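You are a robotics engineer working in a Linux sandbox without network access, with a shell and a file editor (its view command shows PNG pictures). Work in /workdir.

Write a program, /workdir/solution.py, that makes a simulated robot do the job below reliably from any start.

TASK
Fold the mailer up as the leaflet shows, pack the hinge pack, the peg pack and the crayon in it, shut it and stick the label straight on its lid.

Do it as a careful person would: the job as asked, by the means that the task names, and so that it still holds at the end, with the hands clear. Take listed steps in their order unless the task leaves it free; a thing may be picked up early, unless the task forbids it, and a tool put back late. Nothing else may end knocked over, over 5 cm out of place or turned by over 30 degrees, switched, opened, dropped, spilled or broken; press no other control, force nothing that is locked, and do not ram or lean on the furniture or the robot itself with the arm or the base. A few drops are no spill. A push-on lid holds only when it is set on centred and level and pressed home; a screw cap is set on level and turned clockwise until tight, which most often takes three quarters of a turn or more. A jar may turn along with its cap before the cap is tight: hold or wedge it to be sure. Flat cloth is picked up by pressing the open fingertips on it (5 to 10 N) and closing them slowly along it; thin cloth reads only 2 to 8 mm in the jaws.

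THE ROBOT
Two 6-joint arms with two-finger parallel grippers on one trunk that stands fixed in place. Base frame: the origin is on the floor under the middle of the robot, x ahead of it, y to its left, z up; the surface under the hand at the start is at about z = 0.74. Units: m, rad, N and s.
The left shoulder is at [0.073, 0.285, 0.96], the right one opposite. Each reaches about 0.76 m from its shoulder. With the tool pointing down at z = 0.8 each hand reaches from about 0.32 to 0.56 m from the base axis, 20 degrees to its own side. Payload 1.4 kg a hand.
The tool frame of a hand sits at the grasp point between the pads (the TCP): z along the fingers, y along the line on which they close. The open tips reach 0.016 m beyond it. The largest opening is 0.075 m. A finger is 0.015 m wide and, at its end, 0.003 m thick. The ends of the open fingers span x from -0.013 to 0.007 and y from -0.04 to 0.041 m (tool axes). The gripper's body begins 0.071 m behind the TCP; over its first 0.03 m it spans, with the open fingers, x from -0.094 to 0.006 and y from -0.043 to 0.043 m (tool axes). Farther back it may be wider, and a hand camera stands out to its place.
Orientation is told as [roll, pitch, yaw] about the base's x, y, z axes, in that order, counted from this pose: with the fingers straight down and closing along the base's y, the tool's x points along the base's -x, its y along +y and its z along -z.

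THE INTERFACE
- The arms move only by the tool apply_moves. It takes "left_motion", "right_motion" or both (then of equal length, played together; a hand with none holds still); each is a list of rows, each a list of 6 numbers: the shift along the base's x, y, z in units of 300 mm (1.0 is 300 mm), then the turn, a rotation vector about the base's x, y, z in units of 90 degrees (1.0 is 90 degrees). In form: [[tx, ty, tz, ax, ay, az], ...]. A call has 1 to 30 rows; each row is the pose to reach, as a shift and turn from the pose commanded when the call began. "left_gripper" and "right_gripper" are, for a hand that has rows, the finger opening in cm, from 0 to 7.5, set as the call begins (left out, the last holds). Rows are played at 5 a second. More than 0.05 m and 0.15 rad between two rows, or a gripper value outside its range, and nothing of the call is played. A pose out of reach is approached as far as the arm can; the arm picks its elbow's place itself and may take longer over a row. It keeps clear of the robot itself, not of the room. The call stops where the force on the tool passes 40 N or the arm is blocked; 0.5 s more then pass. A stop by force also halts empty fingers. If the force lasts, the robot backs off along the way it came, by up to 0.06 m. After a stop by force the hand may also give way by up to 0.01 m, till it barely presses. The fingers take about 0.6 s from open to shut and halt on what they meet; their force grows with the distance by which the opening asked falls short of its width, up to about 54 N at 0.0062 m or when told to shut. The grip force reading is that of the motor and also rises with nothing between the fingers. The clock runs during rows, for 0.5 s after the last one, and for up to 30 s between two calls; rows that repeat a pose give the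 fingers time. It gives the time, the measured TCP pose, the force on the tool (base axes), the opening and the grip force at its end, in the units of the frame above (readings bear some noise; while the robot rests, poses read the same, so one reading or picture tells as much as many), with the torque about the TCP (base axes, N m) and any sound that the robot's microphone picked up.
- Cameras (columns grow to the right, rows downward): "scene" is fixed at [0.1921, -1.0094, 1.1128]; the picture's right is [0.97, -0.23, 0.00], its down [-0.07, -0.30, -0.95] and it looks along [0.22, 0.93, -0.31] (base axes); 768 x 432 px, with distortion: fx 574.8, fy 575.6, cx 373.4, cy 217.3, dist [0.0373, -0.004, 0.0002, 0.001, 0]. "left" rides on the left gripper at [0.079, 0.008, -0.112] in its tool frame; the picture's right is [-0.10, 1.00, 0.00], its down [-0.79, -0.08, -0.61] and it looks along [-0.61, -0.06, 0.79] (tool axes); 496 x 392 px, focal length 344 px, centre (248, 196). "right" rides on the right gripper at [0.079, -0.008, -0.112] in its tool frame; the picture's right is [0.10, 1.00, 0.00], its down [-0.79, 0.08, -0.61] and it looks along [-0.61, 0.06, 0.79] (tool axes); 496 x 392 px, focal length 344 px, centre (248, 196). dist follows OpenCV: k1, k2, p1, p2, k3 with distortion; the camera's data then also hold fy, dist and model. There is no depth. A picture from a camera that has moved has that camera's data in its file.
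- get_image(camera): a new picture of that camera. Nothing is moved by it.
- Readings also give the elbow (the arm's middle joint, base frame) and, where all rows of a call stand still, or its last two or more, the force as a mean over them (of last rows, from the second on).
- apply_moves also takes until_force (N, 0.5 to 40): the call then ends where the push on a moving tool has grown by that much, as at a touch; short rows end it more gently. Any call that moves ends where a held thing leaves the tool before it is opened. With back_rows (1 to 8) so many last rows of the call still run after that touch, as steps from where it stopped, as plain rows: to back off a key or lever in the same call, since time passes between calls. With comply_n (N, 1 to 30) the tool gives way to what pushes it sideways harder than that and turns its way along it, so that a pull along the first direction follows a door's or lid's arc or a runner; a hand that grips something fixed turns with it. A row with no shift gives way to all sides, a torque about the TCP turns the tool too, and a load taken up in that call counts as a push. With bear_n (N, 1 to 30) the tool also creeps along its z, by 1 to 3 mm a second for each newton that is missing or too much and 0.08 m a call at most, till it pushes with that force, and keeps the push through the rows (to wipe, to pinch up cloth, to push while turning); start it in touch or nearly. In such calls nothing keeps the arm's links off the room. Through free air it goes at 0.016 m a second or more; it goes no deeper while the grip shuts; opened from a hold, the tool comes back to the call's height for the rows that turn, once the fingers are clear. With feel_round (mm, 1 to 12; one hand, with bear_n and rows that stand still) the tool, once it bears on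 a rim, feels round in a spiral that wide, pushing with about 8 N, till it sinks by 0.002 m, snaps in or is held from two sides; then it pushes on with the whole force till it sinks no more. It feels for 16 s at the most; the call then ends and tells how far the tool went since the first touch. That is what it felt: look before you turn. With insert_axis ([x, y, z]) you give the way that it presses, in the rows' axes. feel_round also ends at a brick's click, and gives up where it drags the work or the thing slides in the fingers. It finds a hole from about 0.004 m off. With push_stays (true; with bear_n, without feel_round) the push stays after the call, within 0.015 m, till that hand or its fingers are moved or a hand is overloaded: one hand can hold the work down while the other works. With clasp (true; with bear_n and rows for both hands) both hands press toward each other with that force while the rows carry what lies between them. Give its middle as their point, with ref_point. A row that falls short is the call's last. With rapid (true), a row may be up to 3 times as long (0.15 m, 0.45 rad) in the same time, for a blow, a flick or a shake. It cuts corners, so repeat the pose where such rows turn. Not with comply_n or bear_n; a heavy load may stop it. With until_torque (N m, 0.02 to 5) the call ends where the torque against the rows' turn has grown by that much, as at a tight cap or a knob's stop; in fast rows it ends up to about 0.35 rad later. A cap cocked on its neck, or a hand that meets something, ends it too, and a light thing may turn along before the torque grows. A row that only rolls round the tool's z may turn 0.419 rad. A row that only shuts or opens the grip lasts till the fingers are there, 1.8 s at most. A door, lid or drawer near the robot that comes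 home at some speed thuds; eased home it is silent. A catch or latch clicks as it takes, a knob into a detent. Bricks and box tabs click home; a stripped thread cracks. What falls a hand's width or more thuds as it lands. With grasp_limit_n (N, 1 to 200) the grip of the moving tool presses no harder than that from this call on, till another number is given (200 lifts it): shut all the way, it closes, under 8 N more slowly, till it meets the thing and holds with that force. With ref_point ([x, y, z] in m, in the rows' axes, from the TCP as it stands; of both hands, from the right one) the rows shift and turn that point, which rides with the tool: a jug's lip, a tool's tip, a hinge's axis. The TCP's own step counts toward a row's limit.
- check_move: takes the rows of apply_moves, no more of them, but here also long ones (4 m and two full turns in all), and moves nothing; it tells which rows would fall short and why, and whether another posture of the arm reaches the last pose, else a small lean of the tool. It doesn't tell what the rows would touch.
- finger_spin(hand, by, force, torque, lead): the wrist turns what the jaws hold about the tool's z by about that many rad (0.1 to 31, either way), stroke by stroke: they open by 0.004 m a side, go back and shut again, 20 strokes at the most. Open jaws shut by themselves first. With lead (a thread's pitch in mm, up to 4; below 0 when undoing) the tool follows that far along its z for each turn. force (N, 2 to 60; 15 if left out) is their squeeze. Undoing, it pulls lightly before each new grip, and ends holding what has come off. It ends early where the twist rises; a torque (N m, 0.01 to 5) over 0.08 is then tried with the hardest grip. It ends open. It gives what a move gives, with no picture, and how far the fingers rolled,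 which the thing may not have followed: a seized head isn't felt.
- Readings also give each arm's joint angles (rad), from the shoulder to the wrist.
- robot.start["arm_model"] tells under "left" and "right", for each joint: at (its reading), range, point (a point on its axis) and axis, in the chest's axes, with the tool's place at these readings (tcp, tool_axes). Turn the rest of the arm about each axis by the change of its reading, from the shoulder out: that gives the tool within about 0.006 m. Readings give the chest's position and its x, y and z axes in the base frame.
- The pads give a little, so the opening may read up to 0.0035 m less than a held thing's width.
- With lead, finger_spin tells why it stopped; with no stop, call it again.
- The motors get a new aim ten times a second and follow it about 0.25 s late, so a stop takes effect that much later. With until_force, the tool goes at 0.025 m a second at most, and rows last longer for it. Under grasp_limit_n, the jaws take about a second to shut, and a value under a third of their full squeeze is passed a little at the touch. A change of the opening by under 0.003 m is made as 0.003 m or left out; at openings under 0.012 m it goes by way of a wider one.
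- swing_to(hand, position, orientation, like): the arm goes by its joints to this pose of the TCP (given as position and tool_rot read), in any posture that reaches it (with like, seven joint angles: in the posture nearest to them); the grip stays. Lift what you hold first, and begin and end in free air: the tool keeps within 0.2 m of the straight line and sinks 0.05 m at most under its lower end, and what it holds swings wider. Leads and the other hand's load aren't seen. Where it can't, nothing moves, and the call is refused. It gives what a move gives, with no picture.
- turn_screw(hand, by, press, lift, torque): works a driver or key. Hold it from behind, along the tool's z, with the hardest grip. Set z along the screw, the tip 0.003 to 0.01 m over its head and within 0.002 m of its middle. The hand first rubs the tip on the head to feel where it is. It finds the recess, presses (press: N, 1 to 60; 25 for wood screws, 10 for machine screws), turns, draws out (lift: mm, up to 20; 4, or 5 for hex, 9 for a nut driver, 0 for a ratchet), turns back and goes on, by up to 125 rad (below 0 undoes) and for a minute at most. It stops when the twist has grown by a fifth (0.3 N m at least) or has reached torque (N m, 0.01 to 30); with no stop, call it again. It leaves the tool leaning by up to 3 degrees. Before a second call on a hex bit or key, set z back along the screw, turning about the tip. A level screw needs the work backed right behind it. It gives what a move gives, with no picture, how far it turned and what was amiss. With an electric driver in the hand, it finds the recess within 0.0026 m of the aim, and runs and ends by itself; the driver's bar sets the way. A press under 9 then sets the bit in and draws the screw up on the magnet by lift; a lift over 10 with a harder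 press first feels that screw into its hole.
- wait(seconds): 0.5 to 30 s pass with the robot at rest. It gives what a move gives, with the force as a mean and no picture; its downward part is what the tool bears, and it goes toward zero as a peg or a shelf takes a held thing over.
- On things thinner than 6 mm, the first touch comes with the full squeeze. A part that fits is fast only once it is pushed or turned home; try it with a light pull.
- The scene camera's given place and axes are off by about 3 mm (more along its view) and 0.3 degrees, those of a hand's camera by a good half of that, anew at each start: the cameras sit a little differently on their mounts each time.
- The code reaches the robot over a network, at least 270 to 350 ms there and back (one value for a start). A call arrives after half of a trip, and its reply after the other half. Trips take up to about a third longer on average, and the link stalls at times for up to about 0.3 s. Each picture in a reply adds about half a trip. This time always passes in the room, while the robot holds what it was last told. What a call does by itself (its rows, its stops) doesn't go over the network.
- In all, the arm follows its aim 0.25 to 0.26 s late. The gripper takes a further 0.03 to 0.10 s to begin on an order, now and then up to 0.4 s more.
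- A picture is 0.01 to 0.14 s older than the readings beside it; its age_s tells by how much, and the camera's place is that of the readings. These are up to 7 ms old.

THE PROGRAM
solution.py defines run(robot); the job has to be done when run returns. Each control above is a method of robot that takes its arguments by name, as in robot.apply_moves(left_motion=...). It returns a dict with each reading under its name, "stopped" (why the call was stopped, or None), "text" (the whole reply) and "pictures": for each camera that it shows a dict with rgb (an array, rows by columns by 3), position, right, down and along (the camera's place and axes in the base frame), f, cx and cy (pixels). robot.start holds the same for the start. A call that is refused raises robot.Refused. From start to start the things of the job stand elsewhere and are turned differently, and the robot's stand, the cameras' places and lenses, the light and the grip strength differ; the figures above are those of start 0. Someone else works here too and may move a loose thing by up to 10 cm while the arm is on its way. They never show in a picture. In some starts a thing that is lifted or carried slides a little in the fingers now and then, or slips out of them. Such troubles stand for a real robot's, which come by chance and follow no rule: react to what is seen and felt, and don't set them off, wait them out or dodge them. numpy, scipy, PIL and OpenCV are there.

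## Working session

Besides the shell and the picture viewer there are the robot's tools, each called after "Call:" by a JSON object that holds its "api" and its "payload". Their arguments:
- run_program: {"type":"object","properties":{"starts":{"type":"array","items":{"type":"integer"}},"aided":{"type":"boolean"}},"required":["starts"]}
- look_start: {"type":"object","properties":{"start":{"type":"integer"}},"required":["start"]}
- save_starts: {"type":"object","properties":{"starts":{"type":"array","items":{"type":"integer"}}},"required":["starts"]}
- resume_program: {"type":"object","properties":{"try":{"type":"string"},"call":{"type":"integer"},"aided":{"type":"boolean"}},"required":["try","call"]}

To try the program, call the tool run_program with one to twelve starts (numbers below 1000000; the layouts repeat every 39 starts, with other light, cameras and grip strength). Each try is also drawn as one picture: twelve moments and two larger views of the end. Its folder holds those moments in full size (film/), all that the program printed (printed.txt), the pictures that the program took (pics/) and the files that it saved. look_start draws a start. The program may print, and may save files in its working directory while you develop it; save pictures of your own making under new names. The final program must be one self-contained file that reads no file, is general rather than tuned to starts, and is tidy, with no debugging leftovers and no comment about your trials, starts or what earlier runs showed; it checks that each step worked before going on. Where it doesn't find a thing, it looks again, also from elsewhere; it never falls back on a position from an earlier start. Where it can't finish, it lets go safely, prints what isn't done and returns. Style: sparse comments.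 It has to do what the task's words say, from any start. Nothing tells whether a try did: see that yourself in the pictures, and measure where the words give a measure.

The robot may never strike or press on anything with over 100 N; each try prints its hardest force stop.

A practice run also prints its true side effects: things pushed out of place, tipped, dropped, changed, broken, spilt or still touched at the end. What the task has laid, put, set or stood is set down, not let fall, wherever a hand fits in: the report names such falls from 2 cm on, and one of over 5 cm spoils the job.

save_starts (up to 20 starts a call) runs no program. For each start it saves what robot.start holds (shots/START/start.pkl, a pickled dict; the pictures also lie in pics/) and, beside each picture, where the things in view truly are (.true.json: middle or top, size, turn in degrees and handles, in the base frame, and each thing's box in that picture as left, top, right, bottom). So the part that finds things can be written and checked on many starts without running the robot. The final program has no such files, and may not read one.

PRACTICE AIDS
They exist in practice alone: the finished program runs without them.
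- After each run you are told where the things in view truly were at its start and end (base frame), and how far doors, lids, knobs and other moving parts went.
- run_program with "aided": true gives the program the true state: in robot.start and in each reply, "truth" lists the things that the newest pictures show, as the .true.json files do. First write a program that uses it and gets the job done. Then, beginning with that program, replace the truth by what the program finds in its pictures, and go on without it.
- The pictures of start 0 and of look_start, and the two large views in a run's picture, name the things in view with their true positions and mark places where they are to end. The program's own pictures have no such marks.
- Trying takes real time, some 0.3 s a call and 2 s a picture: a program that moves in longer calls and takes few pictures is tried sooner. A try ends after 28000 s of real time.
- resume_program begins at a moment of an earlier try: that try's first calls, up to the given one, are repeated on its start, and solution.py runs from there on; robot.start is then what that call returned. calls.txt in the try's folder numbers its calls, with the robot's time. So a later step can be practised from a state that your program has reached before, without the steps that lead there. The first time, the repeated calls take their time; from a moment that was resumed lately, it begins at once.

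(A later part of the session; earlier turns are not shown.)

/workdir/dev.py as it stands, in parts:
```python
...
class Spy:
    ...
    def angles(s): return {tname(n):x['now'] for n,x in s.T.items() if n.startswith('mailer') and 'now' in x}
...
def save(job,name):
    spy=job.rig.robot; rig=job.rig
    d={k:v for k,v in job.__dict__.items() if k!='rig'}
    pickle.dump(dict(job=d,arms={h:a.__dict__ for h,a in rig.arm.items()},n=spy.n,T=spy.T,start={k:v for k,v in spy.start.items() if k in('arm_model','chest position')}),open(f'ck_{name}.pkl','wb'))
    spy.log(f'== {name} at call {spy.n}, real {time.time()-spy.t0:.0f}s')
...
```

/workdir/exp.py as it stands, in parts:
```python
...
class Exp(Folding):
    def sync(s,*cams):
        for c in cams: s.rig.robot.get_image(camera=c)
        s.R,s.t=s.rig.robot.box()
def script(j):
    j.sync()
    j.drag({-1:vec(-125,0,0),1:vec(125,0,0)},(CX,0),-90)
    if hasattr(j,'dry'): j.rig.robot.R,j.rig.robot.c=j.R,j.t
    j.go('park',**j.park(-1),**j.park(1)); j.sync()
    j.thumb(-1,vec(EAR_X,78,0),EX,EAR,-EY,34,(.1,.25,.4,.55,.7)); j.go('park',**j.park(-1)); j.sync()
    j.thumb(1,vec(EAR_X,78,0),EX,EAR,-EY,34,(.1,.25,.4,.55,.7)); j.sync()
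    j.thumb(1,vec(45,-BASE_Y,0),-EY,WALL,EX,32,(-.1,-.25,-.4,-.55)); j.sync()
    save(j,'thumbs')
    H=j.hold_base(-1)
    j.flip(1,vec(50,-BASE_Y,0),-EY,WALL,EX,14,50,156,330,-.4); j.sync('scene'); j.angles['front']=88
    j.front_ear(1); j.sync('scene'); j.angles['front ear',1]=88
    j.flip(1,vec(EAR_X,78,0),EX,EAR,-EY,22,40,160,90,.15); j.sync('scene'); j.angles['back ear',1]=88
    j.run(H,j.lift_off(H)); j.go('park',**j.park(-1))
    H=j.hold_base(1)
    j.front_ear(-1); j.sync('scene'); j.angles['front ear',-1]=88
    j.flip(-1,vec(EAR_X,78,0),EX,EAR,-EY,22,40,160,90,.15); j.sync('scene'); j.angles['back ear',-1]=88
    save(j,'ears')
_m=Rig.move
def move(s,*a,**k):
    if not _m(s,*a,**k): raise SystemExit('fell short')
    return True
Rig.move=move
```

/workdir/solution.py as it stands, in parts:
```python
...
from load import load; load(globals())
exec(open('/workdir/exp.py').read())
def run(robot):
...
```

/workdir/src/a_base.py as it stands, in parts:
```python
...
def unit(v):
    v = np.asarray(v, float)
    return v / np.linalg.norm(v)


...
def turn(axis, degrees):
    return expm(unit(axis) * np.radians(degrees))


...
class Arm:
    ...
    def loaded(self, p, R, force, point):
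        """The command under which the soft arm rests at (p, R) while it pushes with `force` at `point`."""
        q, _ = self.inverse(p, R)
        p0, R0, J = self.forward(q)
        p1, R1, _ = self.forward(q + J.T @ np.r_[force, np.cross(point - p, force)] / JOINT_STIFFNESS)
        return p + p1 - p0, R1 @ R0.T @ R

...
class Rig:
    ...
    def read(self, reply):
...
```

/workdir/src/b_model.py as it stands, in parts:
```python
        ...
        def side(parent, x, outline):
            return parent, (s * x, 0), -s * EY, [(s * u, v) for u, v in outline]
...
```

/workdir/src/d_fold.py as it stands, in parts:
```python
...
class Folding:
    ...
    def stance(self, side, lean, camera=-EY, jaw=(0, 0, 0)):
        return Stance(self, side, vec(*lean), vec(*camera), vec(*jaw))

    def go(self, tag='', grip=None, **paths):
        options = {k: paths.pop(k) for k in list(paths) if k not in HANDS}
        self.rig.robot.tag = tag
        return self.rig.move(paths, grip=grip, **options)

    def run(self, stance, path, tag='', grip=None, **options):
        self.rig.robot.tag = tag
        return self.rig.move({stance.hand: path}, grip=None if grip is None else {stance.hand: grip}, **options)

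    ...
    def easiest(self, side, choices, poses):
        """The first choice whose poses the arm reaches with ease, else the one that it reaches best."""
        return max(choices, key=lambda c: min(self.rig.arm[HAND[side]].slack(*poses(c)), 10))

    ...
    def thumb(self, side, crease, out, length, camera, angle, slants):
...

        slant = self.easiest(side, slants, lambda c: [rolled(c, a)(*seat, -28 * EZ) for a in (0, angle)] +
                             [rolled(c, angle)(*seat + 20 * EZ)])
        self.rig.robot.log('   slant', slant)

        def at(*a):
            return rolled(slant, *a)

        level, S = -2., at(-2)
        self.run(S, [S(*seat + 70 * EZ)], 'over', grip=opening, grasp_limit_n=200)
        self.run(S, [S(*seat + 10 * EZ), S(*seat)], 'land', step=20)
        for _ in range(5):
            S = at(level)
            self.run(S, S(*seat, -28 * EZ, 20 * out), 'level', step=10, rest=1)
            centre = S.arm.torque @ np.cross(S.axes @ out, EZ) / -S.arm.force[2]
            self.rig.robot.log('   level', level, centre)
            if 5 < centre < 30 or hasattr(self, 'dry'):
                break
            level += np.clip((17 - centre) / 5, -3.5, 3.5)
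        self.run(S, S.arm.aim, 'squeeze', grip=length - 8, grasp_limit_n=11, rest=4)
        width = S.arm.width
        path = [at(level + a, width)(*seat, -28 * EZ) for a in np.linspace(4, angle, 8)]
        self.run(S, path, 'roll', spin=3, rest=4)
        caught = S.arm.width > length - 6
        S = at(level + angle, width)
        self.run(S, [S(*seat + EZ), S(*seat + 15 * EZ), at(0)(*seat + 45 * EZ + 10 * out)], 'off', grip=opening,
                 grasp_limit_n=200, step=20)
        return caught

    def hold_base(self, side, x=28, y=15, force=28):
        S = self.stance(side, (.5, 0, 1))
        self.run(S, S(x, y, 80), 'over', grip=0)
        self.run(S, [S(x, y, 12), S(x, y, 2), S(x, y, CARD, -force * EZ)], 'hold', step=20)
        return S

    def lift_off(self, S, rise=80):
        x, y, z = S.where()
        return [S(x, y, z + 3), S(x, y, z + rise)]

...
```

```bash
cd /workdir && python - <<'EOF'
s=open('/workdir/src/d_fold.py').read()
s=s.replace("level, S = -2., at(-2)","level, stride, S = -1., 2.5, at(-1)")
s=s.replace("""        for _ in range(5):
            S = at(level)""","""        way = 0
        for _ in range(8):
            S = at(level)""")
s=s.replace("""            if 5 < centre < 30 or hasattr(self, 'dry'):
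                break
            level += np.clip((17 - centre) / 5, -3.5, 3.5)
""","""            if 2 < centre < 30 or hasattr(self, 'dry'):
                break
            if way * (16 - centre) < 0:
                stride /= 2
            way = np.clip((16 - centre) / 14, -stride, stride)
            level += way
""")
s=s.replace("grip=length - 8, grasp_limit_n=11, rest=4)","grip=length + .5, grasp_limit_n=11)")
s=s.replace("at(level + a, width)(*seat, -28 * EZ)","at(level + a, width)(*seat, -30 * EZ)")
s=s.replace("caught = S.arm.width > length - 6","caught = S.arm.width > length + .8")
s=s.replace('''    def hold_base(self, side, x=28, y=15, force=28):
        S = self.stance(side, (.5, 0, 1))
''','''    def hold_base(self, side, x=36, y=22, camera=-EY, force=28):
        S = self.stance(side, (.55, 0, 1), camera)
''')
s+='''
    def raise_back(self):
        """The left hand swings the back wall up by its ear, to where the ear meets the base."""
        def at(a, force=None, pitch=None):
            S = self.stance(-1, (0, -np.tan(np.radians(np.interp(a, (0, 80), (first, 38)) if pitch is None else pitch)), 1))
            y, z = BASE_Y + 35 * cos(a) - 27 * sin(a), 1.5 + 35 * sin(a) + 27 * cos(a)
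            return S(EAR_X + 1, *(vec(y, z) - 5 * unit(S.axes.T @ -S.R[:, 2])[1:]), force)

        def tangent(a):
            return vec(0, -sin(a + 38), cos(a + 38))

        first = self.easiest(-1, (8, 16, 24, 32), lambda c: [at(0, None, c), at(20, 9 * tangent(20), c)])
        S = self.stance(-1, (0, 0, 1))
        p, R = at(0)
        self.run(S, (p - 60 * R[:, 2], R), 'over', grip=32)
        self.run(S, (p, R), 'down', step=20)
        self.run(S, (p, R), 'pinch', grip=0, grasp_limit_n=14)
        path = [at(a, 8.5 * tangent(a)) for a in range(5, 96, 10)]
        self.run(S, path + [at(97, vec(0, -4, -17))], 'raise', step=9, rest=4)
        self.run(S, S.arm.aim, 'clamp', grip=0, grasp_limit_n=40)
        self.anchor = at(86, pitch=27)
        self.run(S, S.arm.loaded(*self.anchor, -13 * EZ, self.anchor[0]), 'back', step=6, rest=2)

    def tilted(self, side, degrees, force):
        """The holding hand's pose that tips the box up about its edge on that hand's side."""
        (p, R), Q = self.anchor, turn(self.R @ EY, side * degrees)
        pivot = self.t + self.R @ vec(side * BASE_X, 0, 0)
        p = pivot + Q @ (p - pivot)
        return self.rig.arm[HAND[side]].loaded(p, Q @ R, force, p)

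    def roll(self, side):
        def at(lean, opening=0):
            return self.stance(side, (np.tan(np.radians(lean)), -.55, 1), jaw=(-opening / 2 - 1e-3, 0, 0))

        y, other = -12, HAND[-side]
        S = at(35)
        self.go('over', grip={S.hand: 0}, **{S.hand: [S(240, y, 70), S(240, y, 12)], other: self.tilted(-side, 9, -13 * EZ)}, step=25)
        self.run(S, [S(200, y, 9, (-3, 0, 0))], 'under', step=10, rest=1)
        path = [S(x, y, z, (-3.5, 0, 1)) for x, z in ((196, 22), (184, 46))]
        self.go('lower', **{S.hand: path, other: self.tilted(-side, 0, -13 * EZ)}, step=8)
        self.run(S, [at(lean)(x, y, z, f) for lean, x, z, f in (
            (32, 160, 74, (-3, 0, 0)), (28, 133, 92, (-2.5, 0, -.5)), (24, 103, 98, (-3, 0, -1)),
            (20, 82, 98, (-4, 0, -2)))], 'up', step=9)
        self.run(S, [at(15, 58)(64, y, 86, (-3, 0, -4))], 'open', grip=58, step=6)
        self.run(S, [at(15, 58)(54, y, 66, (-1, 0, -5)), at(12, 58)(55, y, 47, (0, 0, -5))], 'over', step=7)
        for opening, lean, z in ((42, 8, 33), (28, 4, 22), (0, 0, 16)):
            self.run(S, at(lean, max(opening, 10))(100.5 - max(opening, 10), y, z, (0, 0, -4)), 'close', grip=opening,
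                     grasp_limit_n=200, step=5)
        self.anchor = at(0, 10)(90.5, y, 16)
'''
open('/workdir/src/d_fold.py','w').write(s)
s=open('/workdir/exp.py').read()
s=s.replace("    save(j,'ears')\n","""    save(j,'ears')
    j.run(H,j.lift_off(H,60)); H=j.hold_base(1,34,-8,EX)
    j.raise_back(); j.sync('scene'); j.angles['back']=86
    j.run(H,j.lift_off(H,70)); j.sync('scene')
    save(j,'raised')
    j.roll(1); j.sync('scene')
    save(j,'right')
""")
open('/workdir/exp.py','w').write(s)
EOF
./dr 385
```

```text
   loaded margin -57.0
   slant 0.4
   loaded margin -57.0
   slant 0.4
   slant -0.25
33 fold t73 r:36 r.fin-/feR=-1 r.tip-/feR=-1 r.tip+/feR=-1 r.fin+/feR=-1
42 hold t95 r:54 r.fin-/beR=5 r.body/beR=3
43 ear t99 l:35 r.fin-/beR=6 r.body/beR=4
44 fold t104 l:36 l.fin+/feL=-1 r.fin-/beR=6 r.body/beR=4 l.tip+/feL=-1 l.tip-/feL=-1 l.fin-/feL=-1
45 off t106 l:29 r.fin-/beR=6 r.body/beR=4
46 over t109 l:32 r.fin-/beR=6 r.body/beR=4
47 land t111 l:56 r.fin-/beR=6 r.body/beR=4
48 fold t116 l:49 r.fin-/beR=6 r.body/beR=4
49 off t118 l:44 r.fin-/beR=6 r.body/beR=4
50  t120 r:54 r.body/beR=6
52 hold t125 r:61 r.body/F=8
55 pinch t129 l:40 l.tip-/beL=-1 l.fin-/beL=-1 l.tip+/beL=-1 l.fin+/beL=-1
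56 raise t133 l:43 l.tip-/beL=-1 l.fin-/beL=-1 l.tip+/beL=-1 l.fin+/beL=-1
59  t137 r:59 l.tip-/beL=-1 l.fin-/L=-1 l.fin-/beL=-1 l.fin-/wL=-1 l.tip+/beL=-1 l.fin+/L=7 l.fin+/beL=-1 l.fin+/wL=-1 l.body/L=-1 l.body/T=-1 l.body/wL=-1
60 over t141 l:55 r:35 l.tip-/beL=-1 l.fin-/L=-1 l.fin-/beL=-1 l.fin-/wL=-1 l.tip+/beL=-1 l.fin+/beL=-1 l.fin+/wL=-1 l.body/L=-1 l.body/T=-1 l.body/wL=-1 r.body/T=5
61 under t143 r:33 l.tip-/beL=0 l.fin-/L=7 l.fin-/beL=1 l.fin-/wL=-1 l.tip+/beL=3 l.fin+/beL=6 l.fin+/wL=-1 l.body/L=-1 l.body/T=-1 l.body/wL=-1
62 lower t145 l:58 r:33 l.tip-/beL=-1 l.fin-/L=-1 l.fin-/beL=-1 l.fin-/wL=-1 l.tip+/beL=-1 l.fin+/beL=-1 l.fin+/wL=-1 l.body/L=-1 l.body/T=-1 l.body/wL=-1 l.fin+/L=7
63 up t149 r:33 l.tip-/beL=-1 l.fin-/L=-1 l.fin-/beL=-1 l.fin-/wL=-1 l.tip+/beL=-1 l.fin+/L=7 l.fin+/beL=-1 l.fin+/wL=-1 l.body/L=-1 l.body/T=-1 l.body/wL=-1
64 open t150 r:45 l.tip-/beL=-1 l.fin-/L=-1 l.fin-/beL=-1 l.fin-/wL=-1 l.tip+/beL=-1 l.fin+/L=7 l.fin+/beL=-1 l.fin+/wL=-1 l.body/L=-1 l.body/T=-1 l.body/wL=-1
65 over t153 r:44 l.tip-/beL=-1 l.fin-/L=-1 l.fin-/beL=-1 l.fin-/wL=-1 l.tip+/beL=-1 l.fin+/L=7 l.fin+/beL=-1 l.fin+/wL=-1 l.body/L=-1 l.body/T=-1 l.body/wL=-1
66 close t154 r:46 l.tip-/beL=-1 l.fin-/L=-1 l.fin-/beL=-1 l.fin-/wL=-1 l.tip+/beL=-1 l.fin+/L=7 l.fin+/beL=-1 l.fin+/wL=-1 l.body/L=-1 l.body/T=-1 l.body/wL=-1 r.tip-/fe
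67 close t156 r:48 l.tip-/beL=-1 l.fin-/L=-1 l.fin-/beL=-1 l.fin-/wL=-1 l.tip+/beL=-1 l.fin+/L=7 l.fin+/beL=-1 l.fin+/wL=-1 l.body/L=-1 l.body/T=-1 l.body/wL=-1 r.tip-/fe
68 close t157 r:49 l.tip-/beL=-1 l.fin-/L=-1 l.fin-/beL=-1 l.fin-/wL=-1 l.tip+/beL=-1 l.fin+/L=7 l.fin+/beL=-1 l.fin+/wL=-1 l.body/L=-1 l.body/T=-1 l.body/wL=-1 r.tip-/fe
```

```bash
cd /workdir && python - <<'EOF'
s=open('/workdir/src/d_fold.py').read()
s=s.replace("(first, 38)","(first, 43)").replace("BASE_Y + 35 * cos(a) - 27 * sin(a), 1.5 + 35 * sin(a) + 27 * cos(a)","BASE_Y + 33 * cos(a) - 33 * sin(a), 1.5 + 33 * sin(a) + 33 * cos(a)")
s=s.replace("sin(a + 38), cos(a + 38)","sin(a + 45), cos(a + 45)").replace("at(86, pitch=27)","at(86, pitch=32)").replace("8.5 * tangent(a)","8 * tangent(a)").replace("vec(0, -4, -17)","vec(0, -3, -14)").replace("-13 * EZ","-11 * EZ")
open('/workdir/src/d_fold.py','w').write(s)
EOF
W=400 ./dr 385 | tail -12 | sed -E 's/l\.(tip|fin).\/beL=-?[0-9]+ ?//g'
```

```text
56 raise t133 l:43 l.fin-/feL=2 l.fin+/feL=2 l.tip-/feL=8 l.tip+/feL=8
57 clamp t134 l:43 l.tip-/feL=8 l.fin-/feL=2 l.tip+/feL=8 l.fin+/feL=2
59  t137 r:59 l.body/L=-1 l.body/T=5 l.body/wL=-1
60 over t141 l:48 r:35 l.body/L=-1 l.body/T=3 l.body/wL=-1 r.body/T=5
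61 under t143 r:33 l.body/L=-1 l.body/T=3 l.body/wL=-1
62 lower t145 l:51 r:33 l.body/L=-1 l.body/T=4 l.body/wL=-1
63 up t149 r:33 l.body/L=-1 l.body/T=5 l.body/wL=-1
64 open t150 r:45 l.body/L=-1 l.body/T=5 l.body/wL=-1
65 over t153 r:44 l.body/L=-1 l.body/T=5 l.body/wL=-1
66 close t154 r:46 l.body/L=-1 l.body/T=5 l.body/wL=-1 r.tip-/feR=2 r.fin-/feR=5
67 close t156 r:48 l.body/L=-1 l.body/T=5 l.body/wL=-1 r.tip-/feR=-1 r.fin-/feR=0
68 close t157 r:49 l.body/L=-1 l.body/T=5 l.body/wL=-1 r.tip-/feR=-1 r.fin-/feR=-1 r.tip+/feR=-1 r.fin+/feR=-1
```

Call:
{"api": "run_program", "payload": {"starts": [25], "aided": true}}

```text
start 25: the program crashed; ended at 177 s after 64 calls; force stops 0; side effects: sp box left back ear is still touched; picture: runs/022_start25/film.png
truly, at the start (base frame, m): mailer middle [0.401, -0.025, 0.741], turned -102.0 degrees; hinge pack middle [0.4, 0.317, 0.75], turned -66.0 degrees; mailer inside top [0.405, -0.026, 0.743], turned -102.0 degrees; peg pack middle [0.509, 0.283, 0.749], turned 38.0 degrees; crayon middle [0.332, -0.349, 0.749], turned -53.0 degrees; label middle [0.552, -0.335, 0.815], turned -100.0 degrees; mailer right wall top middle [0.368, -0.182, 0.741], turned to 0.0 degrees (shut 90.0, open 0.0); mailer right inner wall middle [0.361, -0.213, 0.741], turned to 0.0 degrees (shut 90.0, open 0.0); mailer left front ear middle [0.346, 0.108, 0.741], turned to -0.0 degrees (shut 90.0, open 0.0); mailer right outer wall middle [0.375, -0.15, 0.741], turned to -0.0 degrees (shut 90.0, open 0.0); mailer right back ear middle [0.456, -0.158, 0.741], turned to 0.0 degrees (shut 90.0, open 0.0); mailer right front ear middle [0.297, -0.124, 0.741], turned to -0.0 degrees (shut 90.0, open 0.0); mailer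 left outer wall middle [0.428, 0.099, 0.741], turned to -0.0 degrees (shut 90.0, open 0.0); mailer left wall top middle [0.435, 0.131, 0.741], turned to 0.0 degrees (shut 90.0, open 0.0); mailer front wall middle [0.32, -0.008, 0.741], turned to 0.0 degrees (shut 90.0, open 0.0); mailer left inner wall middle [0.441, 0.162, 0.741], turned to 0.0 degrees (shut 90.0, open 0.0)
truly, at the end (base frame, m): mailer middle [0.397, -0.004, 0.744], turned -90.0 degrees; hinge pack middle [0.4, 0.317, 0.75], turned -66.0 degrees; mailer inside top [0.401, -0.004, 0.746], turned -90.0 degrees; peg pack middle [0.509, 0.283, 0.749], turned 38.0 degrees; crayon middle [0.332, -0.349, 0.749], turned -53.0 degrees; label middle [0.552, -0.335, 0.815], turned -100.0 degrees; mailer left back ear middle [0.452, 0.092, 0.783], turned to 88.4 degrees (shut 90.0, open 0.0); mailer front wall middle [0.336, -0.004, 0.769], turned to 79.0 degrees (shut 90.0, open 0.0); mailer left outer wall middle [0.397, 0.124, 0.744], turned to 0.1 degrees (shut 90.0, open 0.0); mailer left lid wing middle [0.526, 0.105, 0.829], turned to 0.8 degrees (shut 90.0, open 0.0); mailer left wall top middle [0.397, 0.156, 0.745], turned to 1.2 degrees (shut 90.0, open 0.0); mailer back wall middle [0.471, -0.004, 0.769], turned to 44.6 degrees (shut 90.0, open 0.0); mailer right front ear middle [0.339, -0.122, 0.769], turned to 5.9 degrees (shut 90.0, open 0.0); mailer right back ear middle [0.452, -0.1, 0.783], turned to 86.7 degrees (shut 90.0, open 0.0); mailer right outer wall middle [0.397, -0.131, 0.744], turned to 0.1 degrees (shut 90.0, open 0.0); mailer left front ear middle [0.339, 0.114, 0.769], turned to 7.9 degrees (shut 90.0, open 0.0)
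truly, parts that move: mailer right wall top turns from 90 (shut) to 0 (open) degrees: 0 at the start, 0 to 1.3 on the way, 1.2 at the end; mailer right inner wall turns from 90 (shut) to 0 (open) degrees: 0 at the start, 0 to 0 on the way, -0 at the end; mailer left front ear turns from 90 (shut) to 0 (open) degrees: -0 at the start, -20.8 to 8.6 on the way, 7.9 at the end; mailer right outer wall turns from 90 (shut) to 0 (open) degrees: -0 at the start, -0 to 0.2 on the way, 0.1 at the end; mailer right back ear turns from 90 (shut) to 0 (open) degrees: 0 at the start, 0 to 162.5 on the way, 86.7 at the end; mailer right front ear turns from 90 (shut) to 0 (open) degrees: -0 at the start, -20.8 to 9.1 on the way, 5.9 at the end; mailer left outer wall turns from 90 (shut) to 0 (open) degrees: -0 at the start, -0 to 0.9 on the way, 0.1 at the end; mailer left wall top turns from 90 (shut) to 0 (open) degrees: 0 at the start, 0 to 1.2 on the way, 1.2 at the end
fell short
```

```bash
cd /workdir && ./lg 022 8 200 | grep -v -E " (over|off|park|img) |level t"
```

```text
/workdir/runs/022_start25
8 land t15 L(-119,78,6) d(1,0,4) F(-1,-2,1) g69  M390,-6,-95 
   level -1.0 28.682968151975423
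10 squeeze t24 L(-122,64,-10) d(41,92,71) F(-2,-2,29) g60  M390,-5,-95 
11 roll t29 L(-118,70,15) d(-1,53,103) F(2,-2,29) g49  M390,-5,-95 beL=45
   slant 0.4
15 land t38 R(118,80,6) d(-2,2,3) F(-0,-1,0) g69  M390,-6,-95 beL?=20
   level -1.0 35.868929197692154
   level -2.4192092284065825 6.618151209861602
18 squeeze t48 R(126,66,-9) d(-50,84,63) F(1,-2,29) g60  M390,-9,-95 beL?=20
19 roll t52 R(122,72,15) d(2,43,94) F(-1,-0,27) g49  M390,-8,-95 beR=43 beL?=20
   slant -0.1
22 land t61 R(44,-81,6) d(-1,2,3) F(1,-0,0) g75  M391,-6,-95 beR?=19 beL?=20
   level -1.0 -33.26323576871835
   level 1.5 27.395329193828456
25 squeeze t71 R(49,-85,-1) d(-35,38,46) F(1,-1,27) g65  M388,-6,-95 beR?=19 beL?=20
26 roll t74 R(44,-76,24) d(-9,-12,89) F(-1,-1,30) g61  M388,-6,-95 beR=19 F=37 beL?=20
== thumbs at call 27, real 138s
29 hold t82 L(-41,17,-5) d(50,52,81) F(-2,-1,28) g0  M388,-6,-95 beR?=19 F=14 beL=20
31 land t86 R(49,-98,4) d(-1,-0,2) F(3,-2,6) g50  M388,-6,-95 beR?=19 F=14 beL=20
32 fold t93 R(49,13,36) d(-12,-2,22) F(1,-3,10) g50  M388,-6,-95 feL=-18 beR=19 feR=-18 F=143 beL=20
33  t94 R(49,14,35) d(-12,-1,22) F(3,-4,10) g50  M388,-6,-95 feL=-21 beR=19 feR=-21 F=144 beL=20
36 ear t99 R(135,-80,15) d(-0,0,1) F(-1,1,2) g0  M388,-6,-95 feL=-6 beR?=19 feR=-6 F=79 beL=20
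37 fold t104 R(116,-71,31) d(56,-21,17) F(15,2,15) g0  M388,-4,-96 feL=-6 beR?=19 feR=9 F=99 beL=20
41 land t112 R(134,79,8) d(-2,1,5) F(0,-2,5) g40  M391,-6,-94 feL=-6 beR=19 feR?=6 F=79 beL=20
42 fold t118 R(37,77,20) d(-1,3,5) F(1,-0,-0) g40  M391,-6,-94 feL=-6 beR=162 feR?=6 F=79 beL=20
45  t123 L(-40,17,77) d(-0,-1,-1) F(-0,-1,-1) g0  M391,-6,-94 feL=-6 beR=87 feR?=6 F=79 beL=20
48 hold t129 R(43,18,-4) d(-58,52,77) F(3,1,27) g0  M391,-6,-94 feL?=-6 beR=87 feR=6 F=79 beL?=20
49 ear t133 L(-137,-80,16) d(-2,0,2) F(-0,-1,0) g0  M391,-6,-94 feL=-6 beR=87 feR=6 F=79 beL?=20
50 fold t138 L(-113,-68,32) d(-54,-17,18) F(-13,1,12) g0  M390,-6,-94 feL=9 beR=87 feR=6 F=99 beL?=20
54 land t147 L(-134,79,8) d(2,1,5) F(-1,-1,2) g40  M395,-5,-96 feL?=8 beR=87 feR=6 F=79 beL=20
55 fold t153 L(-39,76,18) d(-1,3,5) F(-1,-1,0) g40  M395,-5,-96 feL?=8 beR=87 feR=6 F=79 beL=164
== ears at call 57, real 318s
58  t157 R(41,18,56) d(-1,-2,-1) F(0,-1,-2) g0  M395,-4,-96 feL?=8 beR=87 feR=6 F=79 beL=88
60 hold t164 R(45,-15,-7) d(-65,66,60) F(4,-2,30) g0  M395,-4,-96 feL?=8 beR=87 feR=6 F=79 beL=88
62 down t167 L(-95,87,33) d(1,-1,3) F(-1,-3,0) g32  M395,-4,-96 feL?=8 beR=87 feR=6 F=79 beL=88
63 pinch t170 L(-99,86,30) d(-3,-1,0) F(-1,-1,-1) g3  M395,-4,-96 feL?=8 beR=87 feR=6 F=79 beL=91
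64 raise t177 L(-104,49,42) d(26,107,76) F(-0,0,1) g3 stopped in row 29 (left hand): the arm was blocked; the commanded pose is now the measured stops so far: 1 stopped in row 29 (left hand): the arm 
```

```bash
cd /workdir && ls && wc -l src/*.py dev.py exp.py
```

```text
__pycache__
crop.py
dev.py
devlib.py
dr
dry.py
exp.py
fitk.py
kin.py
lg
load.py
mont.py
pics
rect.py
res.txt
runs
search.py
shots
show.py
solution.py
src
start0
v
  167 src/a_base.py
   52 src/b_model.py
  218 src/d_fold.py
  162 dev.py
   34 exp.py
  633 total
```

```bash
cd /workdir && cat src/a_base.py src/b_model.py
```

```text
"""Folds a roll-end mailer, packs it, shuts it and labels it. Lengths are in mm, angles in degrees."""
import cv2
import numpy as np
from scipy import ndimage
from scipy.spatial.transform import Rotation

HANDS = ('left', 'right')
HAND = {-1: 'left', 1: 'right'}
EX, EY, EZ = np.eye(3)
TOOL_DOWN = np.diag([-1., 1., -1.])
JOINTS = [0, 1, 3, 4, 5, 6]
JOINT_STIFFNESS = np.array([68., 72., 80., 14., 15., 9.]) * 1e3
TIP = np.array([2., 0., 16.])


class Trouble(Exception):
    """A step could not be done."""


def vec(*a):
    return np.array(a, float)


def unit(v):
    v = np.asarray(v, float)
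    return v / np.linalg.norm(v)


def sin(a):
    return np.sin(np.radians(a))


def cos(a):
    return np.cos(np.radians(a))


def wrap(a, period=360):
    return (a + period / 2) % period - period / 2


def expm(v):
    return cv2.Rodrigues(np.asarray(v, float))[0]


def logm(R):
    return Rotation.from_matrix(R).as_rotvec()


def turn(axis, degrees):
    return expm(unit(axis) * np.radians(degrees))


def tool_axes(lean, camera):
    """Tool axes for a hand that rises from its tips along `lean`, with its camera toward `camera`."""
    z = -unit(lean)
    x = unit(camera - np.dot(camera, z) * z)
    return np.column_stack([x, np.cross(z, x), z])


class Arm:
    """Kinematics, compliance and latest readings of one arm."""

    def __init__(self, model, chest):
        self.zero = np.array(model['at'])[JOINTS]
        self.limits = np.array(model['range'])[JOINTS]
        self.points = np.array(model['point'])[JOINTS] * 1e3 + chest
        self.axes = np.array([unit(model['axis'][j]) for j in JOINTS])
        self.tcp = np.array(model['tcp']) * 1e3 + chest
        self.tool = Rotation.from_matrix(np.array(model['tool_axes']).T).as_matrix()
        self.q = self.zero.copy()

    def forward(self, q):
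        R, t, points, axes = np.eye(3), np.zeros(3), [], []
        for point, axis, angle in zip(self.points, self.axes, q - self.zero):
            points.append(R @ point + t)
            axes.append(R @ axis)
            Q = expm(axis * angle)
            t = t + R @ (point - Q @ point)
            R = R @ Q
        p = R @ self.tcp + t
        return p, R @ self.tool, np.vstack([np.cross(axes, p - np.array(points)).T, np.array(axes).T])

    def inverse(self, p, R):
        """Joint angles for a pose, and how far (rad) they stay inside their limits; below 0 if out of reach."""
        q = vec(np.arctan2(p[1] - self.points[0, 1], p[0] - self.points[0, 0]), .4, 1.5, 1., 1.57, 0.)
        scale = vec(1, 1, 1, 200, 200, 200)
        for _ in range(40):
            p1, R1, J = self.forward(q)
            error = np.r_[p - p1, logm(R @ R1.T)] * scale
            if error @ error < .01:
                return q, min((q - self.limits[:, 0]).min(), (self.limits[:, 1] - q).min())
            J = J * scale[:, None]
            step = J.T @ np.linalg.solve(J @ J.T + 10 * np.eye(6), error)
            q = q + step * min(1, .4 / abs(step).max())
        return q, -1.

    def slack(self, *poses):
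        """Least room (degrees) left to the joints at these poses, with a little reach to spare."""
        spare = [(p + 12 * unit(p - self.points[1]), R) for p, R in poses]
        return np.degrees(min(self.inverse(p, R)[1] for p, R in spare))

    def loaded(self, p, R, force, point):
        """The command under which the soft arm rests at (p, R) while it pushes with `force` at `point`."""
        q, _ = self.inverse(p, R)
        p0, R0, J = self.forward(q)
        p1, R1, _ = self.forward(q + J.T @ np.r_[force, np.cross(point - p, force)] / JOINT_STIFFNESS)
        return p + p1 - p0, R1 @ R0.T @ R

    @property
    def tip(self):
        return self.p + self.R @ TIP


class Rig:
    """Absolute moves on top of the robot's relative rows."""

    def __init__(self, robot):
        self.robot = robot
        chest = np.array(robot.start['chest position']) * 1e3
        self.arm = {h: Arm(robot.start['arm_model'][h], chest) for h in HANDS}
        self.read(robot.start)
        for arm in self.arm.values():
            arm.aim = (arm.p, arm.R)

    def read(self, reply):
        self.reply = reply
        for h, arm in self.arm.items():
            arm.p = np.array(reply[h + '_position']) * 1e3
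            arm.R = Rotation.from_euler('xyz', reply[h + '_tool_rot']).as_matrix() @ TOOL_DOWN
            arm.q = np.array(reply[h + '_joint angles'])[JOINTS]
            arm.force = np.array(reply[h + '_force'])
            arm.torque = np.array(reply[h + '_wrist_torque']) * 1e3
            arm.width = reply[h + '_gripper_width'] * 1e3

    def move(self, paths, step=40., spin=8., rest=0, grip=None, **options):
        """Plays one list of poses per hand, in step with each other. Returns False if the move fell short."""
        paths = {h: p if isinstance(p, list) else [p] for h, p in paths.items()}
        for h, opening in (grip or {}).items():
            paths.setdefault(h, [self.arm[h].aim])
            options[h + '_gripper'] = float(opening) / 10
        rows = {h: [self.arm[h].aim] for h in paths}
        for i in range(max(map(len, paths.values()))):
            legs = {}
            for h, path in paths.items():
                (p0, R0), (p1, R1) = rows[h][-1], path[min(i, len(path) - 1)]
                legs[h] = (p0, R0, p1 - p0, logm(R1 @ R0.T))
            n = int(max(max(np.linalg.norm(d) / step, np.degrees(np.linalg.norm(w)) / spin)
                        for _, _, d, w in legs.values()) - 1e-3) + 1
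            for h, (p0, R0, d, w) in legs.items():
                rows[h] += [(p0 + d * k / n, expm(w * k / n) @ R0) for k in range(1, n + 1)]
        rows = {h: r[1:] + r[-1:] * rest for h, r in rows.items()}
        for first in range(0, len(next(iter(rows.values()))), 30):
            for h in rows:
                p0, R0 = self.arm[h].aim
                part = rows[h][first:first + 30]
                options[h + '_motion'] = [np.r_[(p - p0) / 300, logm(R @ R0.T) / (np.pi / 2)].tolist()
                                          for p, R in part]
                self.arm[h].aim = part[-1]
            self.read(self.robot.apply_moves(**options))
            if self.reply['stopped'] or any('out of reach' in key for key in self.reply):
                for h in rows:
                    self.arm[h].aim = (self.arm[h].p, self.arm[h].R)
                return False
        return True

    def wait(self, seconds):
        self.read(self.robot.wait(seconds=seconds))


# The blank lies in the box frame: origin on the table under the middle of the base, x to the right, y toward the lid.
CARD = 3.
BASE_X, BASE_Y = 98.3, 54.1
WALL = 57.4
EAR_X, EAR = 94.9, 49.1
TOP_X, INNER_X, EDGE_X = 156.4, 163.1, 219.5
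LID_X, LID_Y, TUCK_Y, END_Y = 87., 112.1, 216.8, 268.


def make_panels():
    """name -> (parent, point on the crease, axis about which it folds up, outline)"""
    def box(x0, x1, y0, y1):
        return [(x0, y0), (x1, y0), (x1, y1), (x0, y1)]

    def both(half):
        return half + [(-x, y) for x, y in half[::-1]]

    panels = {
        'base': (None, (0, 0), EX, box(-BASE_X, BASE_X, -BASE_Y, BASE_Y)),
        'front': ('base', (0, -BASE_Y), -EX, box(-EAR_X, EAR_X, -BASE_Y - WALL, -BASE_Y)),
        'back': ('base', (0, BASE_Y), EX, box(-EAR_X, EAR_X, BASE_Y, LID_Y)),
        'lid': ('back', (0, LID_Y), EX, box(-LID_X, LID_X, LID_Y, TUCK_Y)),
        'tuck': ('lid', (0, TUCK_Y), EX, both([(82, TUCK_Y), (82, 248), (76, 262), (62, END_Y)])),
    }
    for s in (-1, 1):
        def side(parent, x, outline):
            return parent, (s * x, 0), -s * EY, [(s * u, v) for u, v in outline]
        ear = [(EAR_X, 57), (144, 60), (144, 94), (120, 108), (EAR_X, 110)]
        panels['outer', s] = side('base', BASE_X, box(BASE_X, TOP_X, -55.5, 55.5))
        panels['top', s] = side(('outer', s), TOP_X, box(TOP_X, INNER_X, -52, 52))
        panels['inner', s] = side(('top', s), INNER_X, [(INNER_X, -52), (EDGE_X, -49), (EDGE_X, 49), (INNER_X, 52)])
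        panels['front ear', s] = side('front', EAR_X, [(x, -y) for x, y in ear])
        panels['back ear', s] = side('back', EAR_X, ear)
        panels['wing', s] = side('lid', LID_X, [(LID_X, 114), (110, 122), (125, 140), (135.5, 160), (135.5, 192),
                                                (LID_X, 208)])
    return panels


PANELS = make_panels()


def fold(angles):
    """name -> (R, t): what carries each panel from the flat blank to its folded place."""
    placed = {None: (np.eye(3), np.zeros(3))}
    for name, (parent, (x, y), axis, _) in PANELS.items():
        R, t = placed[parent]
        Q, pivot = turn(axis, angles.get(name, 0.)), vec(x, y, CARD / 2)
        placed[name] = (R @ Q, t + R @ (pivot - Q @ pivot))
    del placed[None]
    return placed
```

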